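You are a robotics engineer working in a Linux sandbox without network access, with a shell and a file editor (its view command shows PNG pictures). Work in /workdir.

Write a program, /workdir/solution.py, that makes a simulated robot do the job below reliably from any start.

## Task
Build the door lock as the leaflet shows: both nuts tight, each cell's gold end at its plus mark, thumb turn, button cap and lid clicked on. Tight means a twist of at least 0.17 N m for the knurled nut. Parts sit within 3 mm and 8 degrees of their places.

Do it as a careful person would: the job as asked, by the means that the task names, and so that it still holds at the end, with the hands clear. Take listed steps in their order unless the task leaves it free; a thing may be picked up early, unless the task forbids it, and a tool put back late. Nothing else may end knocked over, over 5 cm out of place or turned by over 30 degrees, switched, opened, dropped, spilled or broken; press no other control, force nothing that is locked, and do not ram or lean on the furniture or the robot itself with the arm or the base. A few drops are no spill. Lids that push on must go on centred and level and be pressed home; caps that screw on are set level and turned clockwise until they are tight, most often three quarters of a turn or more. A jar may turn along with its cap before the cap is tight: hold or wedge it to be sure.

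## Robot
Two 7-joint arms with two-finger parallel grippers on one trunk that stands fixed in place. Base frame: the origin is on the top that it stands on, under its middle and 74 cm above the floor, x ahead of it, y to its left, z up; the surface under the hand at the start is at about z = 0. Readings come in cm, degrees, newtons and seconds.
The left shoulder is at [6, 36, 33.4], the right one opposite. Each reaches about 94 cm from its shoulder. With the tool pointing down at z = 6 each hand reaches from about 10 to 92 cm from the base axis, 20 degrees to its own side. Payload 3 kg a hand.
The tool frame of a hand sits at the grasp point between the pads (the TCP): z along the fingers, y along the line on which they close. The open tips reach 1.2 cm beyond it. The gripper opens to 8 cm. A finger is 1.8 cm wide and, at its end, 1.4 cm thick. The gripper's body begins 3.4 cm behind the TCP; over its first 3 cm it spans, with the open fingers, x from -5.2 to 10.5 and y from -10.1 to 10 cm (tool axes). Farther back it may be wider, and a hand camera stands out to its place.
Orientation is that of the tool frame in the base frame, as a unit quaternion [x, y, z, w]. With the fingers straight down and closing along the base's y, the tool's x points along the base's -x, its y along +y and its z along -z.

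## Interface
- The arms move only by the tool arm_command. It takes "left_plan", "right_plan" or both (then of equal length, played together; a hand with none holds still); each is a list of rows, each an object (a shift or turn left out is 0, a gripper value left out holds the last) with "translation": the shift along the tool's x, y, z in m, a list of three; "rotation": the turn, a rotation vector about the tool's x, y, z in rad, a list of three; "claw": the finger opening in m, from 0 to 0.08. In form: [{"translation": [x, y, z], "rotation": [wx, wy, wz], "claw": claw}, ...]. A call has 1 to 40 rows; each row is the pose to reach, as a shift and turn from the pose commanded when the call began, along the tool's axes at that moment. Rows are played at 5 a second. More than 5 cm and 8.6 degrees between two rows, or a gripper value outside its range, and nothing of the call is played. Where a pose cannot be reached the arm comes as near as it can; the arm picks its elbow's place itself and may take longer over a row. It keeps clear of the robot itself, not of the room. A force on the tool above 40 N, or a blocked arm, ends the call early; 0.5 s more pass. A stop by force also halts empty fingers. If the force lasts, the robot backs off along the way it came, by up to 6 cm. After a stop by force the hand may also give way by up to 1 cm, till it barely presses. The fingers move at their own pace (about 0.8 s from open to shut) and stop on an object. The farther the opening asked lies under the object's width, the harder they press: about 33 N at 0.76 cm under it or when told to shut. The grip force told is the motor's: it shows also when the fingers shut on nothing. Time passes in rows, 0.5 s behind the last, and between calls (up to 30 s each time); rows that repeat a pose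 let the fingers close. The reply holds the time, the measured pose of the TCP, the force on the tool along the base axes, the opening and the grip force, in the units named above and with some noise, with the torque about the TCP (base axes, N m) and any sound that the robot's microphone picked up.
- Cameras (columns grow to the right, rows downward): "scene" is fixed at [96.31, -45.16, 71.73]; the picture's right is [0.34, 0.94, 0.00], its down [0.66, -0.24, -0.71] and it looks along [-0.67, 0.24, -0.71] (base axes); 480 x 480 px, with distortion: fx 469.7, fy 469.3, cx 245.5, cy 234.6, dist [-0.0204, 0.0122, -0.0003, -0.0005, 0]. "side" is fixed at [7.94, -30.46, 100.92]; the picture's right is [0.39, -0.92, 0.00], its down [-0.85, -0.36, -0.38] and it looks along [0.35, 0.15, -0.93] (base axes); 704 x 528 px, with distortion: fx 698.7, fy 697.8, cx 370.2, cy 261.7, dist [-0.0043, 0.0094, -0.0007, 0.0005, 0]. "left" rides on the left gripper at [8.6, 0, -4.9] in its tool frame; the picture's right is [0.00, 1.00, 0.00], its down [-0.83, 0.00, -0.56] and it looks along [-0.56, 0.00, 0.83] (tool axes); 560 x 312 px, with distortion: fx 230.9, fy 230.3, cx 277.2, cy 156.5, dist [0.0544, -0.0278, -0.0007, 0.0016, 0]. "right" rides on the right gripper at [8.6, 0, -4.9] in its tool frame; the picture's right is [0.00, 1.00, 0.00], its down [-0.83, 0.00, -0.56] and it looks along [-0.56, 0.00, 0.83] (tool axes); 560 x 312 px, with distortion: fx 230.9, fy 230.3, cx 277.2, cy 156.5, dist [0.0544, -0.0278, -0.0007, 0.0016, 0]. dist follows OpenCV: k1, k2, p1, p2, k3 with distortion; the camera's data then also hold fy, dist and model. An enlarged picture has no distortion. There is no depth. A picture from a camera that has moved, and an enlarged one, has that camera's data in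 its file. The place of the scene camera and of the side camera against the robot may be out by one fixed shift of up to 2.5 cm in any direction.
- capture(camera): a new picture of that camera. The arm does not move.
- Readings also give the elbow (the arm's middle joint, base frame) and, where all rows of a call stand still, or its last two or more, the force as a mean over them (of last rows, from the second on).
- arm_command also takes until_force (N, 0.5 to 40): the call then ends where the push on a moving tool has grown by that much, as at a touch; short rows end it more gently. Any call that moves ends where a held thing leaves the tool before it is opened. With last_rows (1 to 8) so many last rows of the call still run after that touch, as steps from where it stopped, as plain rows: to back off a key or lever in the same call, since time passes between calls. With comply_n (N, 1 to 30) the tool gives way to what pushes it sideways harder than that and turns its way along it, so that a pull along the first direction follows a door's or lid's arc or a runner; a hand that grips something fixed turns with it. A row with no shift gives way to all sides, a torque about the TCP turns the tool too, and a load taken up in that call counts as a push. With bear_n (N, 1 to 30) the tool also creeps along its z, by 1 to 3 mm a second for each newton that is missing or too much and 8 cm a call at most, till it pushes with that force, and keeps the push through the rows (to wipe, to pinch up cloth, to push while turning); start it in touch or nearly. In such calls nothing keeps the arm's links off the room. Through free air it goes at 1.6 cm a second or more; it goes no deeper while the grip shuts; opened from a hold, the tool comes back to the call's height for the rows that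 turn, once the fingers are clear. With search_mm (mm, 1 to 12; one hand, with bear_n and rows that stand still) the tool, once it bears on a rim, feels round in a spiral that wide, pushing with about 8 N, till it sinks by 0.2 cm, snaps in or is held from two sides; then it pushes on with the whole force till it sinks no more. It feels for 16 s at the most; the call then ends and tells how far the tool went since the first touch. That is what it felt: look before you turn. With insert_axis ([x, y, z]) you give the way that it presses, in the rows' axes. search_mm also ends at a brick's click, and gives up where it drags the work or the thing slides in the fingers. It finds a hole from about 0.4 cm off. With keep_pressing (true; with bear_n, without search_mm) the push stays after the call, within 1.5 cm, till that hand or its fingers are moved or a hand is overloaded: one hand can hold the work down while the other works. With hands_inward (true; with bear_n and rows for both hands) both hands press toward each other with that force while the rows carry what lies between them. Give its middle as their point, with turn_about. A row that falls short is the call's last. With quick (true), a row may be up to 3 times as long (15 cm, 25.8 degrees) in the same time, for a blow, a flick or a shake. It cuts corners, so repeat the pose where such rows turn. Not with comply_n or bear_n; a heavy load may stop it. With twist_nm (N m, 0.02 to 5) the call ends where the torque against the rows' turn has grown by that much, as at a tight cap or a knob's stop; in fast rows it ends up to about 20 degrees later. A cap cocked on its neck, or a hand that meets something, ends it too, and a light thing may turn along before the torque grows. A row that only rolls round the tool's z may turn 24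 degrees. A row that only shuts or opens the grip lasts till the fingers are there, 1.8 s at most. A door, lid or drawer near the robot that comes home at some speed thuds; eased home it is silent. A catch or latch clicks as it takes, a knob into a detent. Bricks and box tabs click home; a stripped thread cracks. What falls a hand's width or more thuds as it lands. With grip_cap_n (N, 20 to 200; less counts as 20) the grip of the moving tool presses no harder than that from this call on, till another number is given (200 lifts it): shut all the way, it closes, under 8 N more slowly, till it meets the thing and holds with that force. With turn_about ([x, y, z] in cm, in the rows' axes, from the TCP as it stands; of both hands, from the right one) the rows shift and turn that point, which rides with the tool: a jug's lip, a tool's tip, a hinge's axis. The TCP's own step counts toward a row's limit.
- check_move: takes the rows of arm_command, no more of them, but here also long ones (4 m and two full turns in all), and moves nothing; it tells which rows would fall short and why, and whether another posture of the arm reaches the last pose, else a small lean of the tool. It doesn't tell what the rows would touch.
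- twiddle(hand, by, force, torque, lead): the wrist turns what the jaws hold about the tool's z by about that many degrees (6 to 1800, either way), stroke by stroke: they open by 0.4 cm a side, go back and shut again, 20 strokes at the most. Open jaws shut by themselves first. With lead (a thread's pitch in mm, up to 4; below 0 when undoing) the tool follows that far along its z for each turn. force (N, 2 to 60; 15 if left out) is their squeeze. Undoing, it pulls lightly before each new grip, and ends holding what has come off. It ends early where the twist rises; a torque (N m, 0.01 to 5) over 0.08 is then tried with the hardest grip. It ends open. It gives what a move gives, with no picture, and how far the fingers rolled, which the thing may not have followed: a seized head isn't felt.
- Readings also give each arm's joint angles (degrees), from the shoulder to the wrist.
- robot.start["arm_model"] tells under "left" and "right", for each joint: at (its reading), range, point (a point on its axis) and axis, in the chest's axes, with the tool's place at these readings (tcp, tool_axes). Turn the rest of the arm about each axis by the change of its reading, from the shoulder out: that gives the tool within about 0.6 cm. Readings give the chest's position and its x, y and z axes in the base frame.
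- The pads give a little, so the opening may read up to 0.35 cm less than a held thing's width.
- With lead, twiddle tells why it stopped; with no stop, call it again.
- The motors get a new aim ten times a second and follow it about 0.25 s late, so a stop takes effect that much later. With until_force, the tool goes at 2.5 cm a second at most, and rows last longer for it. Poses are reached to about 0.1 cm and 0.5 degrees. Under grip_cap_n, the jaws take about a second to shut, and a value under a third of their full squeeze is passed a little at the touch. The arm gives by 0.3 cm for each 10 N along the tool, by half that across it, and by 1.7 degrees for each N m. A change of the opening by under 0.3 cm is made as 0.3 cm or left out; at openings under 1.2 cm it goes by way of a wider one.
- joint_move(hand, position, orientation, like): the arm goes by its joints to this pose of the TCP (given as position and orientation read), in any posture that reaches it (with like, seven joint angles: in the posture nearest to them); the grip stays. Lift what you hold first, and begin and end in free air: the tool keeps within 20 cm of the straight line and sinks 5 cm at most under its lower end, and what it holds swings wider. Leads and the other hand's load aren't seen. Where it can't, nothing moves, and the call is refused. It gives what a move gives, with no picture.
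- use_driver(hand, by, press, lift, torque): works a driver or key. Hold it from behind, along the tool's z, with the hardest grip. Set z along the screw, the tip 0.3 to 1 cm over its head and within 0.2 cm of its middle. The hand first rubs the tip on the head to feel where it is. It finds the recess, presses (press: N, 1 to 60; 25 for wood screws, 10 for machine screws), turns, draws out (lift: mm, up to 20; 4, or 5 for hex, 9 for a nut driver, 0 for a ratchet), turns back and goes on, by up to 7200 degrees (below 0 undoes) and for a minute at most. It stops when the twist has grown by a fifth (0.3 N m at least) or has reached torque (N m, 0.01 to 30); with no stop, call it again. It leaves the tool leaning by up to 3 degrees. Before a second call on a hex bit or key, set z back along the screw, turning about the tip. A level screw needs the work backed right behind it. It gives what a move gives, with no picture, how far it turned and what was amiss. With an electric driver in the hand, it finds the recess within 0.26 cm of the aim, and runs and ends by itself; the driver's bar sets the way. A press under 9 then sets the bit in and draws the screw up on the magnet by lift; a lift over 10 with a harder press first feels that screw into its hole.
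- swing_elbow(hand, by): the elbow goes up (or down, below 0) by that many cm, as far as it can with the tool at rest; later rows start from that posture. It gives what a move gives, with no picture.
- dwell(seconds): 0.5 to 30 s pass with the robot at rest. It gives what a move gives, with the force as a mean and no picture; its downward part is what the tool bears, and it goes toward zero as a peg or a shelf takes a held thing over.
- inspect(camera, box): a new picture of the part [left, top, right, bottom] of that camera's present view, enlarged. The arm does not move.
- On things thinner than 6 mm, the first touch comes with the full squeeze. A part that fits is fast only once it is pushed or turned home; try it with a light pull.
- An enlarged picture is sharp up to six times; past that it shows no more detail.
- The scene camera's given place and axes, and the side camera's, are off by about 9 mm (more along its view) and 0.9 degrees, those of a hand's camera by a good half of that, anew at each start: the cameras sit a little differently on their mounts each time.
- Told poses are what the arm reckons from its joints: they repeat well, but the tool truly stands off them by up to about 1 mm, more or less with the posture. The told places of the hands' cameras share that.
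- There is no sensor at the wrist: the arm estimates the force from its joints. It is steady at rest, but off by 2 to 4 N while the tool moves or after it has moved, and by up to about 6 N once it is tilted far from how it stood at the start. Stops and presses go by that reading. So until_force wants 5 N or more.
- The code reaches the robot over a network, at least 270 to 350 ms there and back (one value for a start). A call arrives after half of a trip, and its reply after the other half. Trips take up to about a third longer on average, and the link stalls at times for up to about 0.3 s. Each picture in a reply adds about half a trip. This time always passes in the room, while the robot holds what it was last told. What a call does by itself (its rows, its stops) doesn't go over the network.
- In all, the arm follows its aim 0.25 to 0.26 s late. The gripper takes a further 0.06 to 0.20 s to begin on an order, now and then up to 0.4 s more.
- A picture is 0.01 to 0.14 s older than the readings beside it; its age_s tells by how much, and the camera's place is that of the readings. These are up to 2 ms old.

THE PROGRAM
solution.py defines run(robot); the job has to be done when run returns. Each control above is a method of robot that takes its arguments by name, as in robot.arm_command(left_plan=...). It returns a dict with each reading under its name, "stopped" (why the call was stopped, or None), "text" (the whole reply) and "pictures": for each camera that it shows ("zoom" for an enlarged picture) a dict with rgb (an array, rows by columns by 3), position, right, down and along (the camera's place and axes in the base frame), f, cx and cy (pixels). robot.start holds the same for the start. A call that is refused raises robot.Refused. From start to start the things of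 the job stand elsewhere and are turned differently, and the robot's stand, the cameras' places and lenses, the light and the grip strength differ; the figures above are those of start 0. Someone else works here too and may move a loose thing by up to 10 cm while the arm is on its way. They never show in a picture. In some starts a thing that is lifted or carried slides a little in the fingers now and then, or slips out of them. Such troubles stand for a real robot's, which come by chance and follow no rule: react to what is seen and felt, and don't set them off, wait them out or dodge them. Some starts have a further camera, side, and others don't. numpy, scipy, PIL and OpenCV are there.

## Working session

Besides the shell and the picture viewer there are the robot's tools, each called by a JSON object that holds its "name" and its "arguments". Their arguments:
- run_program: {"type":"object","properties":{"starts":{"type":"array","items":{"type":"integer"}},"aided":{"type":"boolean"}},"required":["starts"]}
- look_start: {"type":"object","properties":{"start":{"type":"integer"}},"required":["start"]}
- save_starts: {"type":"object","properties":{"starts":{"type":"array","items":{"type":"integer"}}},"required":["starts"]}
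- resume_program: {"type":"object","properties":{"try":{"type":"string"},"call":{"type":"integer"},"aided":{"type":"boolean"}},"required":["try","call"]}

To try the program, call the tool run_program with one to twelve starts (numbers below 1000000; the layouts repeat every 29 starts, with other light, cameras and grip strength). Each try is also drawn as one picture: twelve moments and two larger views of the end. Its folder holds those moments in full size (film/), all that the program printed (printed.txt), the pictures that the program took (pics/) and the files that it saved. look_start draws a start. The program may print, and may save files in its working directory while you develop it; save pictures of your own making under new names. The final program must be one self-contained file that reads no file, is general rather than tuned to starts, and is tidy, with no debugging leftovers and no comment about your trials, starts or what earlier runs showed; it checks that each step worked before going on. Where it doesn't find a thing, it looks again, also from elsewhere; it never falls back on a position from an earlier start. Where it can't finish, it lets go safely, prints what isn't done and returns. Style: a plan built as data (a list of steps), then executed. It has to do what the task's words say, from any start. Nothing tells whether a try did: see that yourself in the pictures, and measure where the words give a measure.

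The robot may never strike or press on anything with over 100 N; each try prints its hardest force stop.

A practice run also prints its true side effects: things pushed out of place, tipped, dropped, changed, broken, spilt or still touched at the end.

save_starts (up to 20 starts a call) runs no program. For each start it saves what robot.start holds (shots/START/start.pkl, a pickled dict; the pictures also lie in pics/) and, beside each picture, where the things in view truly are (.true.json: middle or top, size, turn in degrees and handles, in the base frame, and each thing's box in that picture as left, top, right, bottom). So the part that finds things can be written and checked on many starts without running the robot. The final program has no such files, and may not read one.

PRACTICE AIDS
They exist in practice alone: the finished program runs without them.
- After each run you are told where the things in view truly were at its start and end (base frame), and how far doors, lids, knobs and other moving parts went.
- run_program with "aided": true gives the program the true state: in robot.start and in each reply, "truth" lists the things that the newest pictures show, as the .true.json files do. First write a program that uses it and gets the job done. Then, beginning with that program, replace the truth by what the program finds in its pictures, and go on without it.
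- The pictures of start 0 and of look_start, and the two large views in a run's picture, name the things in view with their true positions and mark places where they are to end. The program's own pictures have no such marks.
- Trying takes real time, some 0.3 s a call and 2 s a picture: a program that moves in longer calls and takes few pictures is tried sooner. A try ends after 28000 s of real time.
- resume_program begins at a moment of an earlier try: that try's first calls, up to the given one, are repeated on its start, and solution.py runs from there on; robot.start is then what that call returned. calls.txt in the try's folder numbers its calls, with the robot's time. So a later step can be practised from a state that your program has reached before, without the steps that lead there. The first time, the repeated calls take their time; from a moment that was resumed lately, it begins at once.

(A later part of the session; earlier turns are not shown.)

```bash
cd /workdir; sed -n 900,1400p solution.py
```

```text
                block((1.55, 2.24), (0.2, 1.4), (0.17, 0.67), 'white'),
                block((-2.15, -1.25), (0.35, 1.25), (0.17, 0.33), 'black')]
             + [mark for x in (-1.9, 1.9) for mark in (disc(x, -1.18, 0.17, 0.26, ''), underside(disc(x, 1.18, 0, 0.26, '')))],
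             360, (Grip((0, -0.2, 1.1), 0.55, 1.4, fits=True), Grip((0, -0.2, 1.25), 0.4, 1.9, ACROSS),
                   Grip((0, 0, 0.1), 0.5, 3.6), Grip((0, 0, 0.1), 0.5, 5.0, ACROSS)),
             falls=(OVER, turn(x=-145), turn(x=123)))
MOTOR = Kind('motor', [block((-1.4, 1.4), (-0.89, 0.89), (0, 1.7), 'steel', 0.28), patch((-1.19, -0.6), (-0.6, 0.6), 1.71, 'red'),
                       roller(0, (1.4, 2.0), 0.88, 0.15, ''), roller(0, (2.0, 3.63), 0.88, 0.36, 'white')],
             360, (Grip((0.1, 0, 1.0), 0.4, 1.8, fits=True), Grip((1.1, 0, 0.88), 0.55, 5.0, ACROSS),
                   Grip((0, 0, 0.85), 0.55, 1.8)), falls=(SIDE, turn(x=-90), OVER, turn(y=-90)))
LARGE_GEAR = Kind('large gear', gear_shape(1.65, 0.85, 0.34, 'white'),
                  ROUND, (Grip((0, 0, 1.25), 0.47, 1.7, fits=True), Grip((0, 0, 0.35), 0.5, 3.1)),
                  falls=(SIDE, turn(x=124), OVER))
SMALL_GEAR = Kind('small gear', gear_shape(1.07, 0.65, 0.29, 'orange'),
                  ROUND, (Grip((0, 0, 1.25), 0.43, 1.3, fits=True), Grip((0, 0, 0.35), 0.5, 2.1)), falls=(turn(x=112), OVER))
COVER = Kind('cover', slab((-6.29, 6.29), (-5.79, 5.79), (0, 3.4), 'steel', '')
             + peg(-0.1, 1, (3.4, 4.5), 2.1, 'steel', side='') + [disc(-0.1, 1, 4.5, 0.38, '')]
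             + [disc(x - 4.3, y, 3.4, 0.4, '') for x, y in STUDS] + peg(*STEM, (3.4, 4.0), 0.4, '', 0.08),
             360, (Grip((-0.1, 1, 4.1), 0.52, 4.2, tuple(np.arange(22.5, 360, 45)), True),),
             tuple(turn(z=yaw) for yaw in range(0, 360, 90)))
NUT = Kind('nut', [blurred(rod(0, 0, (0, 0.37), 0.72, 'gold')), rod(0, 0, (0.35, 1.34), 1.215, 'gold'),
                   disc(0, 0, 1.4, 1.19, 'gold'), disc(0, 0, 1.4, 0.317, ''),
                   underside(disc(0, 0, -0.33, 1.19, 'gold')), underside(disc(0, 0, 0, 0.317, ''))],
           ROUND, (Grip((0, 0, 0.85), 0.45, 2.4, fits=True), Grip((0, 0, 0.6), 0.55, 2.4)), falls=(shift(z=-0.2) @ SIDE, OVER))
CAP = Kind('button cap', peg(0, 0, (0, 1.2), 0.945, 'red', 0.1)
           + [underside(disc(0, 0, 0, 0.945, 'red')), underside(disc(0, 0, 0, 0.44, ''))],
           ROUND, (Grip((0, 0, 0.7), 0.42, 1.9, fits=True), Grip((0, 0, 0.35), 0.55, 1.9)), falls=(turn(x=84), OVER))
TURN = Kind('thumb turn', [rod(0, 0, (0, 0.7), 1.49, 'black'), block((-1.69, 1.69), (-0.445, 0.445), (0.67, 2.2), 'black', 0.28),
                           underside(disc(0, 0, 0, 0.36, ''))],
            180, (Grip((0, 0, 1.55), 0.6, 0.9, fits=True), Grip((0, 0, 1.45), 0.45, 3.4, ACROSS), Grip((0, 0, 0.4), 0.5, 2.9)),
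            tuple(turn(z=a) for a in range(0, 180, 20)), (turn(x=122), turn(y=77), OVER))
LID = Kind('lid', [block((-4.1, 4.1), (-3.3, 3.3), (-0.1, 2.2), 'black', 0.22),
                   block((-1.77, 1.77), (-0.6, 0.6), (1.95, 3.2), 'grey', 0.28)],
           180, (Grip((0, 0, 2.8), 0.42, 1.2, fits=True), Grip((0, 0, 2.8), 0.42, 3.4, ACROSS), Grip((0, 0, 1.2), 0.5, 6.6)),
           falls=(SIDE, turn(y=90), turn(x=160), OVER))
RACK = Kind('rack', [block((-7.4, 7.4), (-1.49, 1.49), (0, 0.5), 'wood', 0.05)]
            + [block((x + side - 0.125, x + side + 0.125), (-1.49, 1.49), (0.5, 0.9), 'wood')
               for x in (-5.7, -1.9, 1.9, 5.7) for side in (-0.87, 0.87)],
            180, (), tuple(shift(x) for x in np.linspace(-3.8, 3.8, 9)))
LEAFLET_STAND = Solid([(x, y, z) for x in (-21, 21) for y, z in ((0, 0), (14.4, 26.6), (20, 26.6), (20, 0))], '')
BEHIND_BASE = Solid([(x, y, z) for x in (-30, 30) for y, z in ((22, 0), (34, 28), (42, 28), (42, 0))], '')
PARTS = {CELL: 4, BUZZER: 1, BOLT: 1, BOARD: 1, MOTOR: 1, LARGE_GEAR: 1, SMALL_GEAR: 1, COVER: 1, NUT: 2, CAP: 1, TURN: 1, LID: 1}


# ---------------------------------------------------------------- finding things by their colours
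# A colour is a range of brightness, red and blue (logs, against green), all taken against the table top's colour.
# The table top itself is greener in shadow and paler where it shines.

COLOURS = {
    'black': ((-9, -1.05), (-0.35, 0.3), (-0.3, 0.3)),
    'dark': ((-9, -0.3), (-0.35, 0.3), (-0.3, 0.3)),
    'grey': ((-0.9, 0.3), (0.0, 0.2), (0.1, 0.3)),
    'steel': ((-0.85, 0.9), (0.02, 0.22), (0.03, 0.26)),
    'white': ((-0.15, 0.9), (0.08, 0.24), (-0.02, 0.18)),
    'paper': ((-0.9, 0.9), (0.08, 0.26), (-0.05, 0.18)),
    'gold': ((-1.7, 0.8), (0.12, 0.48), (-1.6, -0.14)),
    'wood': ((-0.9, 0.5), (0.24, 0.55), (-0.5, -0.12)),
    'orange': ((-1.9, 0.5), (0.5, 1.5), (-2.2, -0.35)),
    'red': ((-1.4, 0.3), (0.5, 1.9), (-0.25, 0.2)),
    'teal': ((-1.4, 0.2), (-1.4, -0.3), (0.05, 0.35)),
    'blue': ((-1.8, 0.2), (-1.3, -0.1), (0.45, 1.2)),
    'board': ((-2.3, -0.15), (-1.7, -0.12), (-0.8, 0.0)),
}
TABLE_PALENESS = ((-1.5, -0.8, -0.3, 0, 0.35), (-0.1, -0.065, -0.035, 0, 0.07))


def shade(picture, colour):
    """How well each pixel has this colour, from 0 to 1."""
    if not picture.shades:
        logs = np.log(cv2.GaussianBlur(picture.rgb.astype(np.float32), (0, 0), 0.6) + 4)
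        few = logs[::3, ::3].reshape(-1, 3)
        green = few[:, 1] - (few[:, 0] + few[:, 2]) / 2
        top = few[(green > 0.07) & (green < 0.3) & (few[:, 1] > 4.2)]
        logs -= np.median(top, axis=0) if len(top) > 0.03 * len(few) else np.log([150, 172, 152])
        light, red, blue = logs.mean(2), logs[..., 0] - logs[..., 1], logs[..., 2] - logs[..., 1]
        glare = picture.shades['glare'] = ((picture.rgb[..., 0].astype(np.float32) - 228) / 12).clip(0, 1)
        picture.shades['tones'] = light, red, blue
        dark = np.clip(-light, 0, 1.5)
        pale = (red + blue) / 2 - np.interp(light, *TABLE_PALENESS)
        picture.shades['table'] = np.min([(0.07 - pale) / 0.03, (pale + 0.09 + 0.08 * dark) / 0.04, (light + 1.4) / 0.4,
                                          (0.12 + 0.06 * dark - np.abs(red - blue + 0.015)) / 0.04, (0.48 - light) / 0.1,
                                          1 - glare], axis=0).clip(0, 1)
    if colour not in picture.shades:
        tones, table = picture.shades['tones'], picture.shades['table']
        beyond = [np.maximum(lo - value, value - hi) / soft
                  for value, (lo, hi), soft in zip(tones, COLOURS[colour], (0.3, 0.06, 0.06))]
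        own = (1 - np.max(beyond, axis=0)).clip(0, 1)
        if colour == 'black':
            own = np.maximum(own, 0.65 * shade(picture, 'dark'))
        else:
            own = np.maximum(own, 0.25) * (1 - 0.9 * table)
        if colour in ('gold', 'steel', 'white'):
            warm = colour == 'gold' and tones[1] - tones[2] > 0.14
            own = np.maximum(own, picture.shades['glare'] * (0.6 + 0.25 * warm))
        picture.shades[colour] = own
    return picture.shades[colour]


@cache
def probes(kind):
    """Points by colour on what shows of a kind from above, places that ring it, and the points of its rim next to them."""
    cell = kind.radius / 50
    corner = kind.points.min(0)[:2] - 22 * cell
    size = ((np.ptp(kind.points, axis=0)[1::-1]) / cell).astype(int) + 45
    grid = np.stack(np.meshgrid(*map(np.arange, size[::-1])), -1) * cell + corner
    which, top = np.zeros(size, np.uint8), np.zeros(size)
    for k, solid in enumerate(kind.solids):
        up = solid.planes if solid.facing is None else np.array([np.r_[solid.facing, -solid.facing @ solid.points[0]]])
        up = up[up[:, 2] > 0.05]
        rim = cv2.convexHull(((solid.points[:, :2] - corner) / cell * 16).astype(np.int32))
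        height = np.min(-(grid @ up[:, :2].T + up[:, 3]) / up[:, 2], axis=-1, initial=99)
        shows = (cv2.fillConvexPoly(0 * which, rim, 1, shift=4) > 0) & (height > top - 0.02) & (height < 99)
        which[shows], top[shows] = k + 1, height[shows]
    surface = np.dstack([grid, top])

    def spread(mask, count):
        cells = np.argwhere(mask)
        chosen, gap = [0], norm(cells - cells[0])
        while len(chosen) < min(count, len(cells)):
            chosen.append(gap.argmax())
            gap = np.minimum(gap, norm(cells - cells[chosen[-1]]))
        return tuple(cells[chosen].T)

    inner = {}
    for colour in sorted({s.colour for s in kind.solids} - {''}):
        mask = np.isin(which, [k + 1 for k, s in enumerate(kind.solids) if s.colour == colour])
        depth = ndimage.distance_transform_edt(mask) * cell
        if depth.max() > 0.15:
            count = int(np.clip(np.sqrt(mask.sum()) / 2.5, 4, 30))
            inner[colour] = surface[spread(depth >= min(0.15 + kind.radius / 30, 0.6 * depth.max()), count)]
    away, nearest = ndimage.distance_transform_edt(which == 0, return_indices=True)
    ring = spread(np.abs(away - min(0.25 / cell + 2, 20)) < 1, 24)
    return inner, grid[ring], surface[tuple(nearest)][ring]


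def match(picture, kind, places, z=0.0):
    """How well the picture shows this kind standing at each place (x, y, yaw), from 0 to 1."""
    view = inv(picture.at).astype(np.float32)
    c, s = (f(np.radians(places[:, 2:])).astype(np.float32) for f in (np.cos, np.sin))
    x, y = places[:, :1].astype(np.float32), places[:, 1:2].astype(np.float32)

    def turned(p):
        p = p.astype(np.float32)
        return c * p[:, 0] - s * p[:, 1], s * p[:, 0] + c * p[:, 1]

    def seen(image, p, height):
        dx, dy = turned(p)
        world = np.stack([x + dx, y + dy, 0 * dx + z + height], -1, dtype=np.float32)
        uv = picture.pixels(world @ view[:3, :3].T + view[:3, 3]).astype(np.float32)
        return np.vstack([cv2.remap(image, part, None, cv2.INTER_LINEAR)
                          for part in np.array_split(uv, 1 + len(uv) // 30000)]).mean(1)

    inner, ring, rim = probes(kind)
    fresh = 1 - 0.6 * picture.known * (z < 1 and kind is not CELL)
    shares = [seen(shade(picture, colour) * fresh, p, p[:, 2]) for colour, p in inner.items()]
    weights = np.sqrt([len(p) for p in inner.values()])
    inside = np.exp(np.average(np.log(np.array(shares) * 0.9 + 0.1), axis=0, weights=weights))
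    if z > 1:
        return inside
    dx, dy = turned(ring - rim[:, :2])
    behind = dx * (picture.at[0, 3] - x) + dy * (picture.at[1, 3] - y) < 0
    around = seen(np.maximum(shade(picture, 'table'), 0.9 * picture.known), ring, rim[:, 2] * behind)
    return inside * (0.15 + 0.85 * around ** 2)


def spot(picture, kind, middle, reach, count=1, yaws=None, z=0.0, usable=None):
    """The best matches (score, pose) of a kind that stands at height z within reach of a point."""
    step = np.clip(kind.radius / 9, 0.25, 0.6)
    line = np.arange(-reach, reach + step / 2, step)
    grid = np.stack(np.meshgrid(line, line), -1).reshape(-1, 2) + np.asarray(middle)[:2]
    inner = probes(kind)[0]
    colour = min(inner, key=lambda name: (name in ('white', 'steel', 'grey', 'paper', 'gold'), -len(inner[name])))
    key = inner[colour][norm(inner[colour] - inner[colour].mean(0)).argmin()]
    local = apply(inv(picture.at), np.c_[grid, np.full(len(grid), z + key[2])])
    uv = picture.pixels(local)
    ahead = picture.inside(uv) & (local[:, 2] > 3)
    seeds = grid[ahead][shade(picture, colour)[tuple(np.rint(uv[ahead, ::-1]).astype(int).T)] > 0.55]
    if usable:
        seeds = seeds[usable(np.c_[seeds, np.full(len(seeds), z + key[2])])]
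    seeds = seeds[::1 + len(seeds) // 2500]
    places = np.vstack([np.c_[seeds - pose(yaw=yaw)[:2, :2] @ key[:2], np.full(len(seeds), yaw)]
                        for yaw in (np.arange(0, kind.period, ROUND) if yaws is None else yaws)])
    found = []
    scores = match(picture, kind, places, z) if len(places) else np.zeros(0)
    while len(found) < count + 1 and len(scores) and scores.max() > 0.2:
        best = places[scores.argmax()]
        scores[norm(places[:, :2] - best[:2]) < min(kind.radius, 1.2 + kind.radius / 4)] = 0
        for scale in (1, 0.5, 0.25):
            near = best + scale * np.array(list(itertools.product(
                step * np.arange(-2, 3) / 2, step * np.arange(-2, 3) / 2, [0] if kind.period == ROUND else [-8, -4, 0, 4, 8])))
            value = match(picture, kind, near, z)
            best = np.average(near, axis=0, weights=np.exp((value - value.max()) / 0.01))
        found.append((float(value.max()), pose((*best[:2], z), best[2])))
    return sorted(found, key=lambda item: -item[0])


def spot_leaflet(picture, base, hiding):
    """The leaflet's pose behind the base, and at how many points its white margin stands out there."""
    def paper_at(inset):
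        rim = [(x, inset, 0) for x in range(-20, 21, 2)] + [(side * (21 - inset), y, 0) for side in (-1, 1) for y in range(1, 11)]
        local = apply(turn(x=61.5), rim) @ views[:, :3, :3].swapaxes(1, 2) + views[:, None, :3, 3]
        return sample(paper, picture.pixels(local) + 1)

    picture.account_for(hiding)
    paper = np.pad(np.where(picture.known, np.nan, shade(picture, 'paper')), 1, constant_values=np.nan)
    places = np.array([base @ pose((x, y, 0), yaw) for x, y, yaw in itertools.product(
        np.arange(-12, 12, 0.5), np.arange(20, 33, 0.4), np.arange(-9, 10, 1.5))])
    views = inv(picture.at) @ places
    scores = np.nansum(paper_at(0.5) - paper_at(-0.6), axis=1)
    return places[scores.argmax()], scores.max()


# ---------------------------------------------------------------- fitting a shape to the edges in pictures

def outline(picture, solids, T, hiding):
    """Points on the edges that should show, and the edges' normals in the picture."""
    view = inv(picture.at) @ T
    eye = inv(view)[:3, 3]
    points, normals = [np.zeros((0, 3))], [np.zeros((0, 2))]
    for solid in solids:
        local = apply(view, solid.points)
        toward = eye - solid.points[0]
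        if not solid.sharp or local[:, 2].min() < 0.5 or solid.facing is not None and toward @ solid.facing < 0.15 * norm(toward):
            continue
        flat = local[:, :2] / local[:, 2:] * picture.focal
        first = cv2.convexHull(flat.astype(np.float32), returnPoints=False)[:, 0]
        second = np.roll(first, -1)
        run = flat[second] - flat[first]
        ends = np.r_[0, np.cumsum(norm(run))]
        at = np.arange(2, ends[-1], max(4, ends[-1] / 250))
        side = np.searchsorted(ends, at) - 1
        share = ((at - ends[side]) / norm(run[side]))[:, None]
        points.append(solid.points[first[side]] * (1 - share) + solid.points[second[side]] * share)
        normals.append(run[side, ::-1] * [1, -1] / norm(run[side])[:, None])
    points, normals = np.vstack(points), np.vstack(normals)
    local = apply(view, points)
    keep = picture.inside(picture.pixels(local), 4) & (norm(local[:, :2]) < 1.5 * local[:, 2])
    keep[keep] = ~blocked(eye, points[keep], solids)
    keep[keep] = ~blocked(picture.at[:3, 3], apply(T, points[keep]), hiding)
    return points[keep], normals[keep]


def nearest_edges(picture, uv, normals, reach):
    """The offsets along the normals of the best edges within `reach` pixels, and their contrast."""
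    pitch = max(0.5, reach.max() / 30)
    lag = max(1, round(1 / pitch))
    steps = np.arange(-int(reach.max() / pitch) - lag - 1, int(reach.max() / pitch) + lag + 2) * pitch
    along = normals[:, ::-1] * [-1, 1]
    profile = sum(sample(picture.light, (uv + k * along)[:, None] + steps[:, None] * normals[:, None]) for k in (-1, 0, 1)) / 3
    rise, contrast = (norm(p[:, 2 * lag:] - p[:, :-2 * lag]) for p in (profile, tone(profile)))
    steps = steps[lag:-lag]
    peaks = contrast[:, 1:-1] * (rise[:, 1:-1] >= rise[:, :-2]) * (rise[:, 1:-1] > rise[:, 2:])
    peaks *= np.abs(steps[1:-1]) <= reach[:, None]
    best = np.argmax(np.sqrt(peaks) * np.exp(-(steps[1:-1] / reach[:, None]) ** 2), axis=1)
    rows = np.arange(len(uv))
    before, top, after = (rise[rows, best + k] for k in range(3))
    between_steps = (0.5 * (before - after) / np.minimum(before - 2 * top + after, -1e-9)).clip(-0.5, 0.5)
    return steps[best + 1] + pitch * between_steps, peaks[rows, best]


def fit(views, solids, guess, spread, reach=0.3, start=None):
    """The pose that lays a shape on the edges of the views (picture, solids in the way), and the share of edges found.

    `spread` tells how far the pose may be off the guess, along and about the shape's axes.
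    """
    T = guess if start is None else start
    trust = 1 / np.square(np.array(spread, float))
    found = 0.0
    for span in np.geomspace(reach, 0.06, 3 + int(np.log2(reach / 0.06) * 1.5)):
        slopes, misses, weights, scales, hits = [], [], [], [], []
        for picture, hiding in views:
            points, normals = outline(picture, solids, T, hiding)
            if len(points) < 8:
                continue
            view = inv(picture.at) @ T
            local = apply(view, points)
            uv, size = picture.pixels(local), local[:, 2] / picture.focal[0]
            offset, contrast = nearest_edges(picture, uv, normals, np.maximum(span / size, 1.6))
            moves = [picture.pixels(apply(view @ twist(v), points)) - uv for v in 1e-3 * np.eye(6)]
            slopes.append(np.array([(m * normals).sum(1) * size / 1e-3 for m in moves]).T)
            misses.append(offset * size)
            scales.append(np.maximum(span / 3.5, 0.6 * size))
            hits.append(contrast > 0.6)
            weights.append(hits[-1] * np.minimum(contrast / 2, 1) * min(1, 150 / len(points)) / (0.03 ** 2 + size ** 2 / 2))
        if not slopes:
            return T, 0.0
        J, miss, weight, scale, hit = (np.concatenate(a) for a in (slopes, misses, weights, scales, hits))
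        step, off = np.zeros(6), untwist(inv(guess) @ T)
        for ease in (3, 2, 1.5, 1, 1, 1):
            w = weight / (1 + ((miss - J @ step) / (ease * scale)) ** 2) ** 2
            step = np.linalg.solve(J.T @ (J * w[:, None]) + np.diag(trust), J.T @ (w * miss) - trust * off)
        T = T @ twist(step)
        found = float(np.mean(hit & (np.abs(miss - J @ step) < scale + 0.02)))
    return T, found


def likeness(picture, kind, at):
    """How well the colours show this kind at about this pose."""
    near = np.array([*at[:2, 3], yaw_of(at)]) + 0.15 * np.array(list(itertools.product((-1, 0, 1), (-1, 0, 1), [0])))
    return match(picture, kind, near, at[2, 3]).max()


def marks_shown(picture, kind, at):
    """How many of the holes and dots that a kind turns to the camera stand out there, less those that do not."""
    count = 0
    for mark in placed([s for s in kind.solids if s.facing is not None and not s.colour], at):
        middle = mark.points.mean(0)
        toward = picture.at[:3, 3] - middle
        if toward @ mark.facing > 0.4 * norm(toward):
            inner, outer = (np.median(sample(picture.light, picture.project(middle + scale * (mark.points - middle))[None]).sum(-1))
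                            for scale in (0.5, 1.6))
            count += 1 if abs(np.log((inner + 0.003) / (outer + 0.003))) > 0.35 else -1
    return count


def identify(view, kinds, guess, known):
    """Which of the kinds the view shows at about the guess, and its level pose; None if it shows none of them.

    The kind and pose that account for the most edges win; the first kind, at the guess, has a start, and needs
    less proof if it is `known` to have lain there.
    """
    picture, found, slack = view[0], [], 4 if len(kinds) > 1 or kinds[0].part is not kinds[0] else 0.05
    for kind in kinds:
        best = 0
        for start in [guess] * (kind is kinds[0]) + [at for _, at in spot(picture, kind, guess[:3, 3], 1.5, z=guess[2, 3])]:
            for doubt in kind.doubts:
                at, edges = fit([view], kind.solids, start @ doubt, (0.8, 0.8, 0.03 + slack / 40, slack, slack, 8), 0.5)
                colours, count = likeness(picture, kind, at) + 0.2, len(outline(picture, kind.solids, at, view[1])[0])
                best = max(best, edges * colours)
                expected = kind is kinds[0] and abs(wrap(yaw_of(at) - yaw_of(guess), kind.period)) < 30
                ease = 0.75 if known and expected and norm((at - guess)[:2, 3]) < 0.8 else 1
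                plain = edges > 0.8 and (kind.part is kind or colours > 0.5)
                fair = edges * colours > ease * (0.6 if kind.part in (BUZZER, TURN) else 0.38)
                if plain or fair and edges > (0.52 if kind.radius < 3 else 0.4):
                    yaw = yaw_of(guess) + wrap(yaw_of(at) - yaw_of(guess), kind.period)
                    weight = count * (edges - 0.5 + 0.07 * expected) * colours * 1.5 ** np.sign(marks_shown(picture, kind, at))
                    found.append((weight, kind, pose((*at[:2, 3], guess[2, 3]), yaw)))
            if best > 0.75:
                break
    return max(found, key=lambda item: item[0])[1:] if found else None


# ---------------------------------------------------------------- finding a part that lies anyhow

TILTS = (np.eye(4), turn(x=24), turn(x=-24), turn(y=24), turn(y=-24))


class Scan:
    """A picture made ready for trying a shape at all points of a grid at once, to within `slack`."""
    SHRINK, WAYS = 3, 8

    def __init__(self, picture, grid, slack):
        self.picture = picture
        self.size = np.array([picture.width, picture.height]) // self.SHRINK
        u, v = (picture.project(grid) // self.SHRINK).clip(0, self.size - 1).astype(int).T
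        self.index = v * self.size[0] + u
        dx, dy = (cv2.Sobel(tone(picture.light), -1, *order) / 4 for order in ((1, 0), (0, 1)))
        whole = np.hypot(norm(dx), norm(dy)) + 1e-6
        width = 2 * round(slack * picture.focal[0] / norm(grid.mean(0) - picture.at[:3, 3])) + 1
        spot_of_slack = cv2.getStructuringElement(cv2.MORPH_ELLIPSE, (width, width))
        self.maps = {colour: self.shrunk(shade(picture, colour)) for colour in COLOURS}
        for way in range(self.WAYS):
            across = norm(dx * np.cos(way * np.pi / self.WAYS) + dy * np.sin(way * np.pi / self.WAYS))
            strength = ((across - 0.4) / 1.2).clip(0, 1) * (across / whole) ** 16
            self.maps[way] = self.shrunk(cv2.dilate(cv2.blur(strength, (3, 3)), spot_of_slack))

    def shrunk(self, image):
        small = cv2.resize(image.astype(np.float32), tuple(self.size), interpolation=cv2.INTER_AREA)
        return np.pad(small, self.size[::-1, None])

    def scores(self, kind, at):
        """How well edges and colours show a kind, turned as at this pose, with its middle at each point of the grid."""
        def mean(names, points):
            offsets = np.rint((self.picture.project(apply(at, points)) - middle) / self.SHRINK).astype(int)
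            total = sum(self.maps[name][v:v + height, u:u + width]
                        for name, (u, v) in zip(names, (offsets + self.size).clip(0, 2 * self.size)))
            return total / len(points)

        (width, height), middle = self.size, self.picture.project(apply(at, kind.middle))
        points, normals = outline(self.picture, kind.solids, at, [])
        ways = np.rint(np.arctan2(normals[:, 1], normals[:, 0]) / np.pi * self.WAYS).astype(int) % self.WAYS
        few = slice(None, None, 1 + len(points) // 60)
        inner = probes(kind)[0]
        colours = np.exp(np.average([np.log(0.1 + 0.9 * mean(itertools.repeat(colour), p)) for colour, p in inner.items()],
                                    axis=0, weights=np.sqrt([len(p) for p in inner.values()])))
        return (mean(ways[few], points[few]) * colours).ravel()[self.index]


def proof(views, kind, at):
    """The share of a kind's edges that the views show at about this pose, its colours there, and the number of edges."""
    found = []
    for view in views:
        picture = view[0]
        seen, edges = fit([view], kind.solids, at, (0.1, 0.1, 0.1, 1, 1, 1), 0.12)
        inner = probes(kind)[0]
        shares = [sample(shade(picture, colour), picture.project(apply(seen, p))[None]).mean() for colour, p in inner.items()]
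        colours = np.exp(np.average(np.log(np.array(shares) * 0.9 + 0.1), weights=np.sqrt([len(p) for p in inner.values()])))
        found.append((edges, colours, len(outline(picture, kind.solids, seen, view[1])[0])))
    edges, colours, counts = np.array(found).T
    return (*np.average([edges, colours], axis=1, weights=counts + 1), counts.mean())


def discover(views, part, middle, reach, solids, phantoms):
    """How far views from several sides can be trusted to show a part near a point, among solids, with its kind and pose.

    From a trust of 1 up there is no doubt. `phantoms` are places where a part was seen before but proved not to be.
    """
    step = max(0.25, part.radius / 12)
    line = np.arange(-reach, reach, step)
    grid = np.stack(np.meshgrid(line, line, np.arange(0.3, 10, step)), -1).reshape(-1, 3)
    grid = grid[norm(grid[:, :2]) < reach] + [*middle[:2], 0]
    grid = grid[depth_in(grid, solids) < 0]
    scans = [Scan(picture, grid, step * 0.7) for picture, _ in views]
    starts = []
    for kind, tilt in itertools.product(part.lies, TILTS):
        for yaw in np.arange(0, kind.period if tilt is TILTS[0] else 360, 15 if tilt is TILTS[0] else 30):
            at = pose(middle, yaw) @ tilt @ shift(*-kind.middle)
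            scores = sum(scan.scores(kind, at) for scan in scans) / len(scans)
            starts.append((scores.max() * (1 if tilt is TILTS[0] else 0.95), kind, shift(*grid[scores.argmax()] - middle) @ at))
    found = []
    for _, kind, at in sorted(starts, key=lambda start: -start[0])[:40]:
        centre = shift(*kind.middle)
        at = fit(views, placed(kind.solids, inv(centre)), at @ centre, (0.6, 0.6, 0.6, 15, 15, 15), 0.5)[0] @ inv(centre)
        core, skin = apply(at, kind.core), apply(at, kind.skin)
        sunk = np.mean((depth_in(core, solids) > 0.1) | (core[:, 2] < -0.1))
        afloat = min(skin[:, 2].min(), -depth_in(skin, solids).max()) > 0.35
        edges, colours, count = proof(views, kind, at)
        trust = min(edges / 0.64, colours / 0.66) - 0.3 * afloat - 0.2 * sum(norm(skin.mean(0) - p) < 1 for p in phantoms)
        if sunk < (0.3 if part in (COVER, LID) else 0.1) and edges * (colours + 0.2) > 0.45 and trust > 0.5:
            found.append((trust >= 1, count * (edges - 0.4) * (colours + 0.2), trust, kind, at))
    return max(found, key=lambda item: item[:2])[2:] if found else (0, None, None)


# ---------------------------------------------------------------- how a hand's camera sits on its mount

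def mount_by_fingers(picture, opening, mount=None):
    """The camera's offset from its told pose that lays the fingers on their edges in the picture."""
    tool, marks = picture.tool, finger_marks(opening)
    if mount is None:
        offsets = np.stack(np.mgrid[-1.6:1.6:33j, -1.6:1.6:33j, -2.6:2.6:27j], -1).reshape(-1, 1, 3)
        picture.at, tones = tool @ MOUNT, tone(picture.light)
        points, normals = (a[::3] for a in outline(picture, marks, tool, []))
        uv = picture.pixels(apply(inv(MOUNT), points) - offsets)
        rise = norm(sample(tones, uv + 1.5 * normals) - sample(tones, uv - 1.5 * normals))
        pads, backs = (picture.pixels(apply(inv(MOUNT), np.vstack([(m.points + m.points.mean(0)) / 2 for m in marks[k::2]]))
                                      - offsets) for k in (0, 1))
        contrast = sample(tones[..., 1], backs).min(1) - sample(tones[..., 1], pads).max(1)
        mount = shift(*offsets[(np.minimum(rise, 4).mean(1) + np.minimum(contrast, 2) / 2).argmax(), 0])
    picture.at = tool @ MOUNT @ mount
    seen, found = fit([(picture, [])], marks, tool, (1, 1, 1, 0.01, 0.01, 2), 0.15)
    return inv(MOUNT) @ inv(seen) @ picture.at, found


def mount_by_base(picture, base):
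    """The camera's offset with its tilt and height set right, given the pose in which it sees the base."""
    fingers = shift(*apply(picture.tool, [0.9, 0, 0.3]))
    level = pose(yaw=yaw_of(base)) @ inv(base)
    level[:3, 3] = 0
    right = fingers @ level @ inv(fingers)
    sight = (fingers - picture.at)[:3, 3]
    return inv(picture.tool @ MOUNT) @ shift(*-sight / sight[2] * (right @ base)[2, 3]) @ right @ picture.at


# ---------------------------------------------------------------- what lies where

@dataclass(eq=False)
class Thing:
    """A thing at its level pose. One that has `strayed` from where it first lay may lie in any way."""
    kind: Kind
    at: np.ndarray
    fitted: bool = False
    strayed: bool = False

    @property
    def fallen(self):
        return self.kind is not self.kind.part

    @property
    def perched(self):
        """Whether it rests on or against another thing, in a way of its own."""
        return self.kind not in self.kind.part.lies

    @property
    def solids(self):
        return placed(self.kind.solids, self.at)

    @property
    def points(self):
        return apply(self.at, self.kind.points)

    @property
    def middle(self):
        return apply(self.at, self.kind.middle)

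    @property
    def xy(self):
        return self.at[:2, 3]

    def surround(self, margin):
        """Points that enclose all that the thing may take up, and a margin."""
        points = np.vstack([apply(self.at @ doubt, self.kind.points) for doubt in self.kind.doubts])
```

```bash
cd /workdir; sed -n 1400,1850p solution.py
```

```text
        points = np.vstack([apply(self.at @ doubt, self.kind.points) for doubt in self.kind.doubts])
        return (points[:, None] + circle(0, 0, 0, margin, 4)).reshape(-1, 3)


class Bench:
    """The things on the table, as last seen, the places from which things have gone, and points on what is `fixed`."""

    def __init__(self, things=()):
        self.things, self.gaps, self.fixed = list(things), [], np.zeros((0, 3))

    def forget(self, thing):
        self.things.remove(thing)
        self.gaps.append(thing.xy)

    def first(self, kind):
        return next((t for t in self.things if t.kind is kind), None)

    def loose(self, kind):
        return [t for t in self.things if t.kind.part is kind and not t.fitted]

    def lacks(self, kind):
        return PARTS.get(kind, 1) - sum(t.kind.part is kind for t in self.things)

    def has_room(self, thing):
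        """Whether a thing could lie there without being inside another; a cell may lie on the rack."""
        top = apply(thing.at, np.vstack(list(probes(thing.kind)[0].values()))) * [1, 1, 0]
        others = [t for t in self.near(thing.xy, thing.kind.radius, [thing]) if {t.kind, thing.kind} != {CELL, RACK}]
        return not others or blocked(np.array([*thing.xy, 999]), top, [s for t in others for s in t.solids]).mean() < 0.2

    def clearance(self, thing):
        """The gap between a thing and the others, as seen from above."""
        return cdist(thing.points[:, :2], self.skin(thing.xy, thing.kind.radius + 3, [thing])[:, :2]).min(initial=3)

    def ground(self, thing):
        """The height at which a loose thing lies: on the table, or a cell on the rack."""
        rack = self.first(RACK)
        on_rack = rack and thing.kind is CELL and np.all(np.abs(apply(inv(rack.at), thing.at[:3, 3])[:2]) < (7.4, 1.2))
        return 0.5 if on_rack else 0.0

    def stray(self, kind, at):
        """The thing that is seen at this pose: one that lies level on the table, or else one that is perched."""
        level = Thing(kind, pose(at[:3, 3], yaw_of(at)), strayed=True)
        if tilt_of(at) < 7 and abs(at[2, 3] - self.ground(level)) < 0.35:
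            return level
        perched = kind.part.perched(at @ kind.rest)
        return Thing(perched, at @ kind.rest @ inv(perched.rest), strayed=True)

    def near(self, xy, reach, without=()):
        return [t for t in self.things if t not in without and norm(t.xy - xy[:2]) < reach + t.kind.radius]

    def solids(self, xy, reach, without=()):
        return [s for t in self.near(xy, reach, without) for s in t.solids]

    def skin(self, xy, reach, without=()):
        fixed = self.fixed[norm(self.fixed[:, :2] - xy[:2]) < reach]
        return np.vstack([fixed, *(apply(t.at, t.kind.skin) for t in self.near(xy, reach, without))])


# ---------------------------------------------------------------- choosing hand, grip and posture

@dataclass
class Reach:
    """How a hand comes down to a part that stands, or is to stand, at `part`, and how far it can roll there."""
    cost: float
    part: np.ndarray
    above: np.ndarray = None
    opening: float = 0.0
    roll: float = 0.0


@dataclass(eq=False)
class Carry:
    """One way to take a thing up and set it down. `hold` is the tool's pose in the thing's frame.

    A hand that cannot come right over the thing comes down `side` off it, and a closing finger sweeps the thing in.
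    With a `push`, the shut fingertips only shove the thing by that much.
    """
    cost: float
    hand: str
    thing: Thing
    hold: np.ndarray
    width: float
    take: Reach
    side: float = 0.0
    put: Reach = None
    push: np.ndarray = None
    direct: bool = False
    fast: bool = False
    rounds: int = 0
    clicks: int = 0
    turned: float = 0.0


def raised(T, height):
    """The tool drawn back to this height, along its own axis unless that is too flat."""
    back = -T[:3, 2]
    way = np.r_[back[:2] / max(back[2], norm(back[:2])), 1]
    return shift(*way * (height - T[2, 3])) @ T


def lowest(tool, boxes):
    return tool[2, 3] + np.minimum(boxes[:, 0] * tool[2, :3], boxes[:, 1] * tool[2, :3]).sum(1).min()


def hand_gap(tool, boxes, points):
    """The least gap between the hand's boxes and the points or the table."""
    local = apply(inv(tool), points)
    local = local[(np.abs(local) < 13).all(1)]
    out = np.maximum(boxes[:, None, 0] - local, local - boxes[:, None, 1])
    return min((norm(out.clip(0)) + out.max(-1).clip(None, 0)).min(initial=9), 3 * lowest(tool, boxes))


def holding(grip, yaw, lean=0.0, back=0.0):
    """The tool's pose in the frame of a thing on the table: leant, set back, and raised till the tips clear the table."""
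    tool = pose(grip.centre, yaw) @ shift(back) @ POINTING_DOWN @ turn(y=lean) @ shift(z=grip.depth - TIP)
    return shift(z=max(0, 0.22 - lowest(tool, hand_boxes(grip.width + 1.8)[3:]))) @ tool


@cache
def holds(kind, grip, lean, back):
    """The tool's poses for a grip and slant in which the pads still meet the full width, and the hand meets nothing else."""
    def span(tool):
        x, y, z = apply(inv(tool), kind.skin).T
        between_pads = y[(np.abs(x) < 0.8) & (z < TIP - 0.2)]
        return np.ptp(between_pads) if len(between_pads) else 0

    found = []
    for yaw in (yaw for yaw in grip.yaws if yaw < kind.period):
        tools = (shift(z=up) @ holding(grip, yaw, lean, back) for up in np.arange(0, 0.8, 0.1))
        tool = next((tool for tool in tools if hand_gap(tool, hand_boxes(grip.width + 0.7), kind.skin) > 0.1), None)
        if tool is not None and span(tool) > max(span(holding(grip, yaw)) - 0.05, grip.width - 0.4):
            found.append(tool)
    return found


# Ways to come at a thing, the plainest first: lean, set back, and the share of the spare opening that is swept.
SLANTS = ((0, 0, 0), (15, 0, 0), (0, 0.45, 0), (15, 0.45, 0), (25, 0, 0), (25, 0.6, 0), (35, 0, 0), (35, 0.5, 0), (25, 1.2, 0),
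          (45, 0, 0), (45, 0.5, 0), (0, 0, 1), (15, 0, 1), (25, 0, 1), (53, 0, 0), (53, 0.5, 0), (35, 0, 1), (45, 0, 1))
TIPPING_SLANTS = ((0, 0, 0), *((lean, back * np.sign(lean), 0) for lean in (-32, -24, -15, 15, 30, 40) for back in (0, -0.4)))


def either_way(lean, back, sweep):
    return sorted({(way * lean, way * back, side) for way in (1, -1) for side in (sweep, -sweep)})


def best_by_hand(carries, count):
    """So many of the best Carries of each hand, the best first."""
    ranked = sorted(carries, key=lambda carry: carry.cost)
    return [carry for k, carry in enumerate(ranked) if sum(other.hand == carry.hand for other in ranked[:k]) < count]


def tipped(kind, hold, width):
    """The cost of the best pose over the origin in which to let a fallen thing go so that it comes upright, and that pose."""
    options = []
    for lean in range(-32, 65, 4):
        tool = tool_at((0, 0, 0), 0, lean)
        at = tool @ inv(hold)
        bottom = apply(at, kind.points)[:, 2].min()
        height = max(-bottom, 0.3 - lowest(tool, hand_boxes(width + 1)))
        weight = apply(at, kind.middle)[2] + height
        fall = 4 * (bottom + height) + 2 * weight + 4 * max(0, weight - 1.7)
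        options.append((tilt_of(at @ kind.rest) / 3 + fall + abs(lean) / 20, shift(*-at[:2, 3], height) @ at))
    return min(options, key=lambda option: option[0])


@cache
def tipping_ways(kind):
    """The grips and slants that let a fallen kind be tipped about as well as can be, and the cost that they keep under."""
    costs = [(tipped(kind, hold, grip.width)[0], grip, slant)
             for grip, slant in itertools.product(kind.grips, TIPPING_SLANTS) for hold in holds(kind, grip, *slant[:2])]
    limit = max(14, 2 + min((cost for cost, *_ in costs), default=0))
    return list(dict.fromkeys((grip, slant) for cost, grip, slant in costs if cost < limit)), limit


class Planner:
    """Finds Carries. `failed` holds the hands and tool poses that have not worked, each with a cost for trying it again."""

    def __init__(self, room, bench):
        self.room, self.bench = room, bench
        self.failed = []

    def shun(self, carry, cost):
        """Makes later plans differ from one that did not work."""
        self.failed.append((carry.hand, carry.take.part @ carry.hold @ shift(y=carry.side), cost))
        if carry.put:
            self.failed.append((carry.hand, carry.put.part @ carry.hold, 4))

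    def reluctance(self, hand, tool):
        return sum(cost for other, T, cost in self.failed
                   if other == hand and norm(untwist(inv(T) @ tool) * [8, 8, 8, 1, 1, 1]) < 25)

    def descent(self, hand, tool, height):
        """The cost of the best way straight down to a tool pose, and the postures at its start and end."""
        best = np.inf, None, None
        if len(self.room.choices(hand, tool)[0]):
            choices, costs = self.room.choices(hand, raised(tool, height))
            for q, cost in zip(choices[:18:3], costs[:18:3]):
                if cost < best[0] - 1:
                    way = follow(hand, q, tool, 3)
                    best = min(best, (self.room.strain(hand, way).max(), q, way[-1]), key=lambda option: option[0])
        return best

    def free_roll(self, hand, q, tool, boxes, points):
        """How far the hand can roll on from a posture, in steps of ROUND."""
        angles = np.arange(0, 151, ROUND)
        strains = self.room.strain(hand, q + np.outer(angles, np.eye(7)[6]))
        free = [strain < np.inf and hand_gap(tool @ turn(z=a), boxes, points) > 0.1 for a, strain in zip(angles, strains)]
        return ROUND * ((free + [False]).index(False) - 1)

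    def reach(self, hand, thing, at, hold, width, spares, sink=0.0, side=0.0):
        """The best Reach to a thing at a pose, among the turns in which the thing looks the same.

        A thing that is to `sink` on a thread needs room for the hand to roll, down to that depth.
        """
        points = self.bench.skin(at[:3, 3], 12 + abs(side), [thing])
        swept, hold = apply(hold @ shift(y=side) @ inv(hold), thing.kind.skin), hold @ shift(y=side)
        best = Reach(np.inf, at)
        for yaw in np.arange(0, 360, thing.kind.period if tilt_of(at) < 3 else 360):
            part = at @ pose(yaw=yaw)
            if side and cdist(apply(part, swept[::3]), points).min(initial=1) < 0.3:
                continue
            gaps = [hand_gap(part @ hold, hand_boxes(width + spare, width), points) for spare in spares]
            spare, gap = next(((s, g) for s, g in zip(spares, gaps) if g > 0.4), (spares[-1], gaps[-1]))
            crowding = 0.6 / gap + (spare < spares[0]) if gap > 0.03 else np.inf
            crowding += self.reluctance(hand, part @ hold)
            if crowding + 2 < best.cost:
                (cost, above, down), roll = self.descent(hand, part @ hold, thing.kind.lift + 2 * abs((part @ hold)[2, 0])), 0
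                if sink and cost + crowding < best.cost:
                    roll = self.free_roll(hand, down, shift(z=-sink) @ part @ hold, hand_boxes(width + spare), points)
                    cost += 500 / roll - 3 if roll > 40 else np.inf
                if cost + crowding < best.cost:
                    best = Reach(cost + crowding, part, above, width + spare, roll)
        return best

    def takes(self, thing, at, grips, slants, hands=HANDS):
        """Every way to take a thing up from a pose, as Carry with no place to go."""
        found = []
        for grip, (lean, back, sweep), hand in itertools.product(grips, slants, hands):
            side = sweep * (3.5 - grip.width / 2)
            for hold in holds(thing.kind, grip, lean, back):
                take = self.reach(hand, thing, at, hold, grip.width, (8 - grip.width,) if side else (1.8, 1.2, 0.7), side=side)
                if take.cost < np.inf:
                    extra = abs(lean) / 8 + 2 * abs(back) + abs(side) + 2 * (grip is not thing.kind.grips[0])
                    found.append(Carry(take.cost + extra, hand, thing, hold, grip.width, take, side))
        return sorted(found, key=lambda carry: carry.cost)

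    def deliver(self, takes, goal, sink=0.0):
        """The best of these ways to take a thing that also sets it down at the goal."""
        best = None
        for take in takes:
            if best is None or take.cost + 2 < best.cost:
                put = self.reach(take.hand, take.thing, goal, take.hold, take.width, (0.9, 0.5), sink)
                if take.cost + put.cost < (np.inf if best is None else best.cost):
                    best = replace(take, cost=take.cost + put.cost, put=put)
        return best

    def fitting(self, step, seat):
        """The hands, grips and slants with which a part can be brought to its seat; the hand leans only where it must."""
        thing = Thing(step.kind, seat)
        for leans in [(0,)] if step.finish else [(0,), (15, -15)]:
            ways = [(hand, grip, (lean, 0, 0)) for hand in HANDS for grip in thing.kind.grips for lean in leans if grip.fits
                    and any(self.reach(hand, thing, seat, hold, grip.width, (0.5,), step.sink).cost < np.inf
                            for hold in holds(thing.kind, grip, lean, 0))]
            if ways:
                return ways
        return []

    def direct(self, step, thing, at, seat, ways):
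        """A Carry from a pose straight to the seat."""
        takes = [take for hand, grip, slant in ways for take in self.takes(thing, at, [grip], [slant], [hand])]
        carry = self.deliver(sorted(takes, key=lambda carry: carry.cost), seat, step.sink)
        return carry and replace(carry, direct=True)

    def shut_in(self, step, earlier):
        """The loose parts for a step that no hand could take with ease once the earlier steps are done."""
        base = self.bench.first(BASE)
        grown = Planner(self.room, Bench([base, *(Thing(done.kind, base.at @ done.seat) for done in earlier)]))
        return [thing for thing in self.bench.loose(step.kind) if not thing.fallen
                and not any(grown.takes(thing, thing.at, thing.kind.grips, either_way(*slant)) for slant in SLANTS[:4])]

    def free_spots(self, thing, margin=2):
        """Clear places on the table near the base, the best for both hands first."""
        base = self.bench.first(BASE).at
        spots = apply(base, list(itertools.product(range(-42, 43, 3), range(-15, 19, 3), [0])))
        others = self.bench.skin(base[:3, 3], 70, [thing])
        clear = np.minimum(cdist(spots[:, :2], others[::3, :2]).min(1), spots[:, 0] - 18) - thing.kind.radius
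        awkward = sum(np.abs(norm((spots - s)[:, :2]) - 50) for s in SHOULDER.values()) / 6 - np.minimum(clear, 6)
        chosen = []
        for k in np.argsort(awkward):
            if clear[k] > margin and all(norm(spots[k] - spot) > 7 for spot in chosen):
                chosen.append(spots[k])
        return chosen

    def relay(self, thing, onward):
        """A Carry to a free place from which the thing can be taken further; `onward` gives a Carry from a pose, if any."""
        found, turned = [], yaw_of(self.bench.first(BASE).at)
        for slant in SLANTS:
            found += self.takes(thing, thing.at, thing.kind.grips, either_way(*slant))
            takes, best = best_by_hand(found, 4), None
            if takes and takes[0].cost > 11 + slant[0] / 5 and slant != SLANTS[-1]:
                continue
            for count, spot in enumerate(self.free_spots(thing)[:12] if takes else []):
                for there in (pose(spot, turned + yaw) for yaw in np.arange(0, thing.kind.period, 45)):
                    first = self.deliver(takes, there)
                    if first and (best is None or first.cost + 6 < best.cost):
                        second = onward(there)
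                        if second and (best is None or first.cost + second.take.cost < best.cost):
                            best = replace(first, cost=first.cost + second.take.cost)
                if best and best.cost < 16 + 3 * count:
                    break
            if best:
                return best
            found = [take for take in found if take not in takes]
        return None

    def tipping(self, thing, at):
        """The ways to take a fallen thing from a pose so that it can be tipped well, each with its pose for letting go."""
        ways, limit = tipping_ways(thing.kind)
        options = [(take, *tipped(thing.kind, take.hold, take.width))
                   for grip, slant in ways for take in self.takes(thing, at, [grip], [slant])]
        return [(take, over) for take, cost, over in sorted(options, key=lambda option: option[0].cost / 3 + option[1])
                if cost < limit]

    def righting(self, thing):
        """A Carry to a free place that turns a fallen thing as far toward upright as the table lets the hand lean."""
        spots = self.free_spots(thing, 5)[:8] or self.free_spots(thing)[:8]
        for take, over in self.tipping(thing, thing.at)[:12]:
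            carries = list(filter(None, (self.deliver([take], pose(spot, yaw) @ over)
                                         for spot in spots for yaw in range(0, 360, 45))))
            if carries:
                return min(carries, key=lambda carry: carry.cost)
        return None

    def clearing(self, thing):
        """A Carry that takes a thing from an awkward place to a free one, by any grip that holds it."""
        takes = []
        for slant in SLANTS:
            takes += self.takes(thing, thing.at, thing.kind.grips, either_way(*slant))
            if any(take.cost < 13 + slant[0] / 5 for take in takes) or slant == SLANTS[-1]:
                carry = next(filter(None, map(self.aside, best_by_hand(takes, 2))), None)
                if carry:
                    return carry
        return None

    def aside(self, carry):
        """The same Carry, to a free place on the table."""
        thing = carry.thing
        places = (pose(spot, yaw) for margin in (2, 0.5) for spot in self.free_spots(thing, margin)
                  for yaw in np.arange(0, thing.kind.period, 90))
        return next(filter(None, (self.deliver([carry], place) for place in places)), None)

    def pushes(self, thing, way):
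        """The pushes (cost, tool's pose, shift) with which the shut fingertips can move a thing at this angle to the base's x."""
        skin, boxes = apply(thing.at, thing.kind.skin), hand_boxes(0)
        solids = [*self.bench.solids(thing.xy, thing.kind.radius + 3, [thing]), *self.room.tall]
        points = self.bench.skin(thing.xy, thing.kind.radius + 14, [thing])
        ahead = pose((*thing.middle[:2], 0), yaw_of(self.bench.first(BASE).at) + way)
        forward, (x, y, z) = ahead[:3, 0], apply(inv(ahead), skin).T
        jam = sum(np.mean(depth_in(skin + distance * forward + [0, 0, 0.1], solids) > 0.1) for distance in (0.5, 1, 2))
        high = np.vstack([points, *(solid.skin(1) for solid in self.room.tall)])
        hemmed = np.max(high[:, 2] / 2 - norm((high - thing.middle - 3 * forward)[:, :2]), initial=-3)
        for across, lean, side, depth in itertools.product(range(0, 360, 90), (0, -27, 40), 0.8 * np.arange(-2, 3), (0.9, 0.45)):
            behind = x[(z > z.max() - depth) & (np.abs(y - side) < 1.2)].min(initial=9) - (1.6 if across % 180 else 1.1)
            tool = ahead @ tool_at((behind, side, max(z.max() - depth, 0.25 + abs(lean) / 65)), across, lean) @ shift(z=-TIP)
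            if behind < 0 and hand_gap(tool, boxes, skin) > 0:
                touches = (k for k in np.arange(0, 3.1, 0.5) if hand_gap(shift(*k * forward) @ tool, boxes, points) < 0.05)
                length = next(touches, 3.5) - 0.5
                if length > 0.8:
                    yield 60 * jam + 3 * (hemmed + 3 - length + abs(side) - depth) + abs(lean) / 8, tool, length * forward

    def nudging(self, thing):
        """A push with the shut fingertips that moves a thing which is hard to take toward free room."""
        best = None
        for cost, tool, push in sorted((option for way in range(0, 360, 30) for option in self.pushes(thing, way)),
                                       key=lambda option: option[0]):
            for hand in HANDS if best is None or cost + 3 < best.cost else ():
                strain, above, _ = self.descent(hand, tool, thing.kind.lift)
                take = Reach(strain + self.reluctance(hand, tool), thing.at, above)
                if cost + take.cost < (np.inf if best is None else best.cost):
                    best = Carry(cost + take.cost, hand, thing, inv(thing.at) @ tool, 0.0, take, push=push)
        return best

    def carries(self, step, things, early):
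        """The Carries, or None, that bring one of these things nearer to being fitted, the most direct first.

        A thing is not brought to its seat if it is too `early`.
        """
        seat = self.bench.first(BASE).at @ step.seat @ shift(z=step.stop)
        ways = self.fitting(step, seat)
        direct = (self.direct(step, thing, thing.at, seat, ways) for thing in things if not (early or thing.fallen))
        yield min(filter(None, direct), key=lambda carry: carry.cost, default=None)
        for thing in sorted(things, key=lambda thing: thing.fallen):
            if not thing.fallen:
                yield self.relay(thing, lambda there: self.direct(step, thing, there, seat, ways))
            elif not thing.perched:
                yield self.righting(thing)
                yield self.relay(thing, lambda there: next((take for take, _ in self.tipping(thing, there)), None))
            if thing.fallen:
                yield self.clearing(thing)

    def best(self, step, things, early=False):
        """The most direct Carry that has a fair chance, daring more where there is none; else a nudge or the least bad."""
        found = []
        for self.room.daring in (0.0, 0.8, 1.6) if things else ():
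            for carry in filter(None, self.carries(step, things, early)):
                if carry.take.cost < 25:
                    return carry
                found.append(carry)
        found += filter(None, (self.nudging(thing) for thing in things if not early))
        return min(found, key=lambda carry: carry.take.cost + 20 * (carry.push is not None), default=None)


# ---------------------------------------------------------------- looking round

LOOSE = sorted((RACK, *PARTS), key=lambda kind: -kind.radius)
FACING_THE_ROBOT = range(-165, 0, 15)
PATIENCE_S = 7200


class Station:
    """The robot at its table: moves the hands about and keeps track of what lies where.

    `suspects` are lacking parts as seen with little trust, and `phantoms` the places at which such a sight proved wrong.
    `doubted` are the places of strays that gave trouble, and `misread` those where one view alone is not believed for now.
    """

    def __init__(self, robot):
        self.room, self.bench = Room(), Bench()
        self.link = Link(robot, self.room)
        self.arms = {hand: Arm(hand, self.link, self.room) for hand in HANDS}
        self.surveyed, self.suspects, self.phantoms = False, [], []
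        self.doubted, self.misread = [], []
        self.vain_searches = 0

    @property
    def base(self):
        return self.bench.first(BASE)

    def mind_the_time(self):
        if self.link.readings['t'] > PATIENCE_S:
            raise Impasse('the job takes too long')

    # -- moving

    def rise(self, arm, height=CLEAR_HEIGHT):
        """Draws the hand back from the work, gently at first; by its joints if it cannot go straight."""
        if arm.at[2, 3] < height - 0.5:
            start, end = arm.aim[2, 3], height + 2 * abs(arm.aim[2, 0])
            levels = start + np.cumsum([GENTLE] * 4 + [1.2] + [2.5] * 8)
            with suppress(Shortfall):
                arm.path([raised(arm.aim, level) for level in (*levels[levels < end], end)])
```

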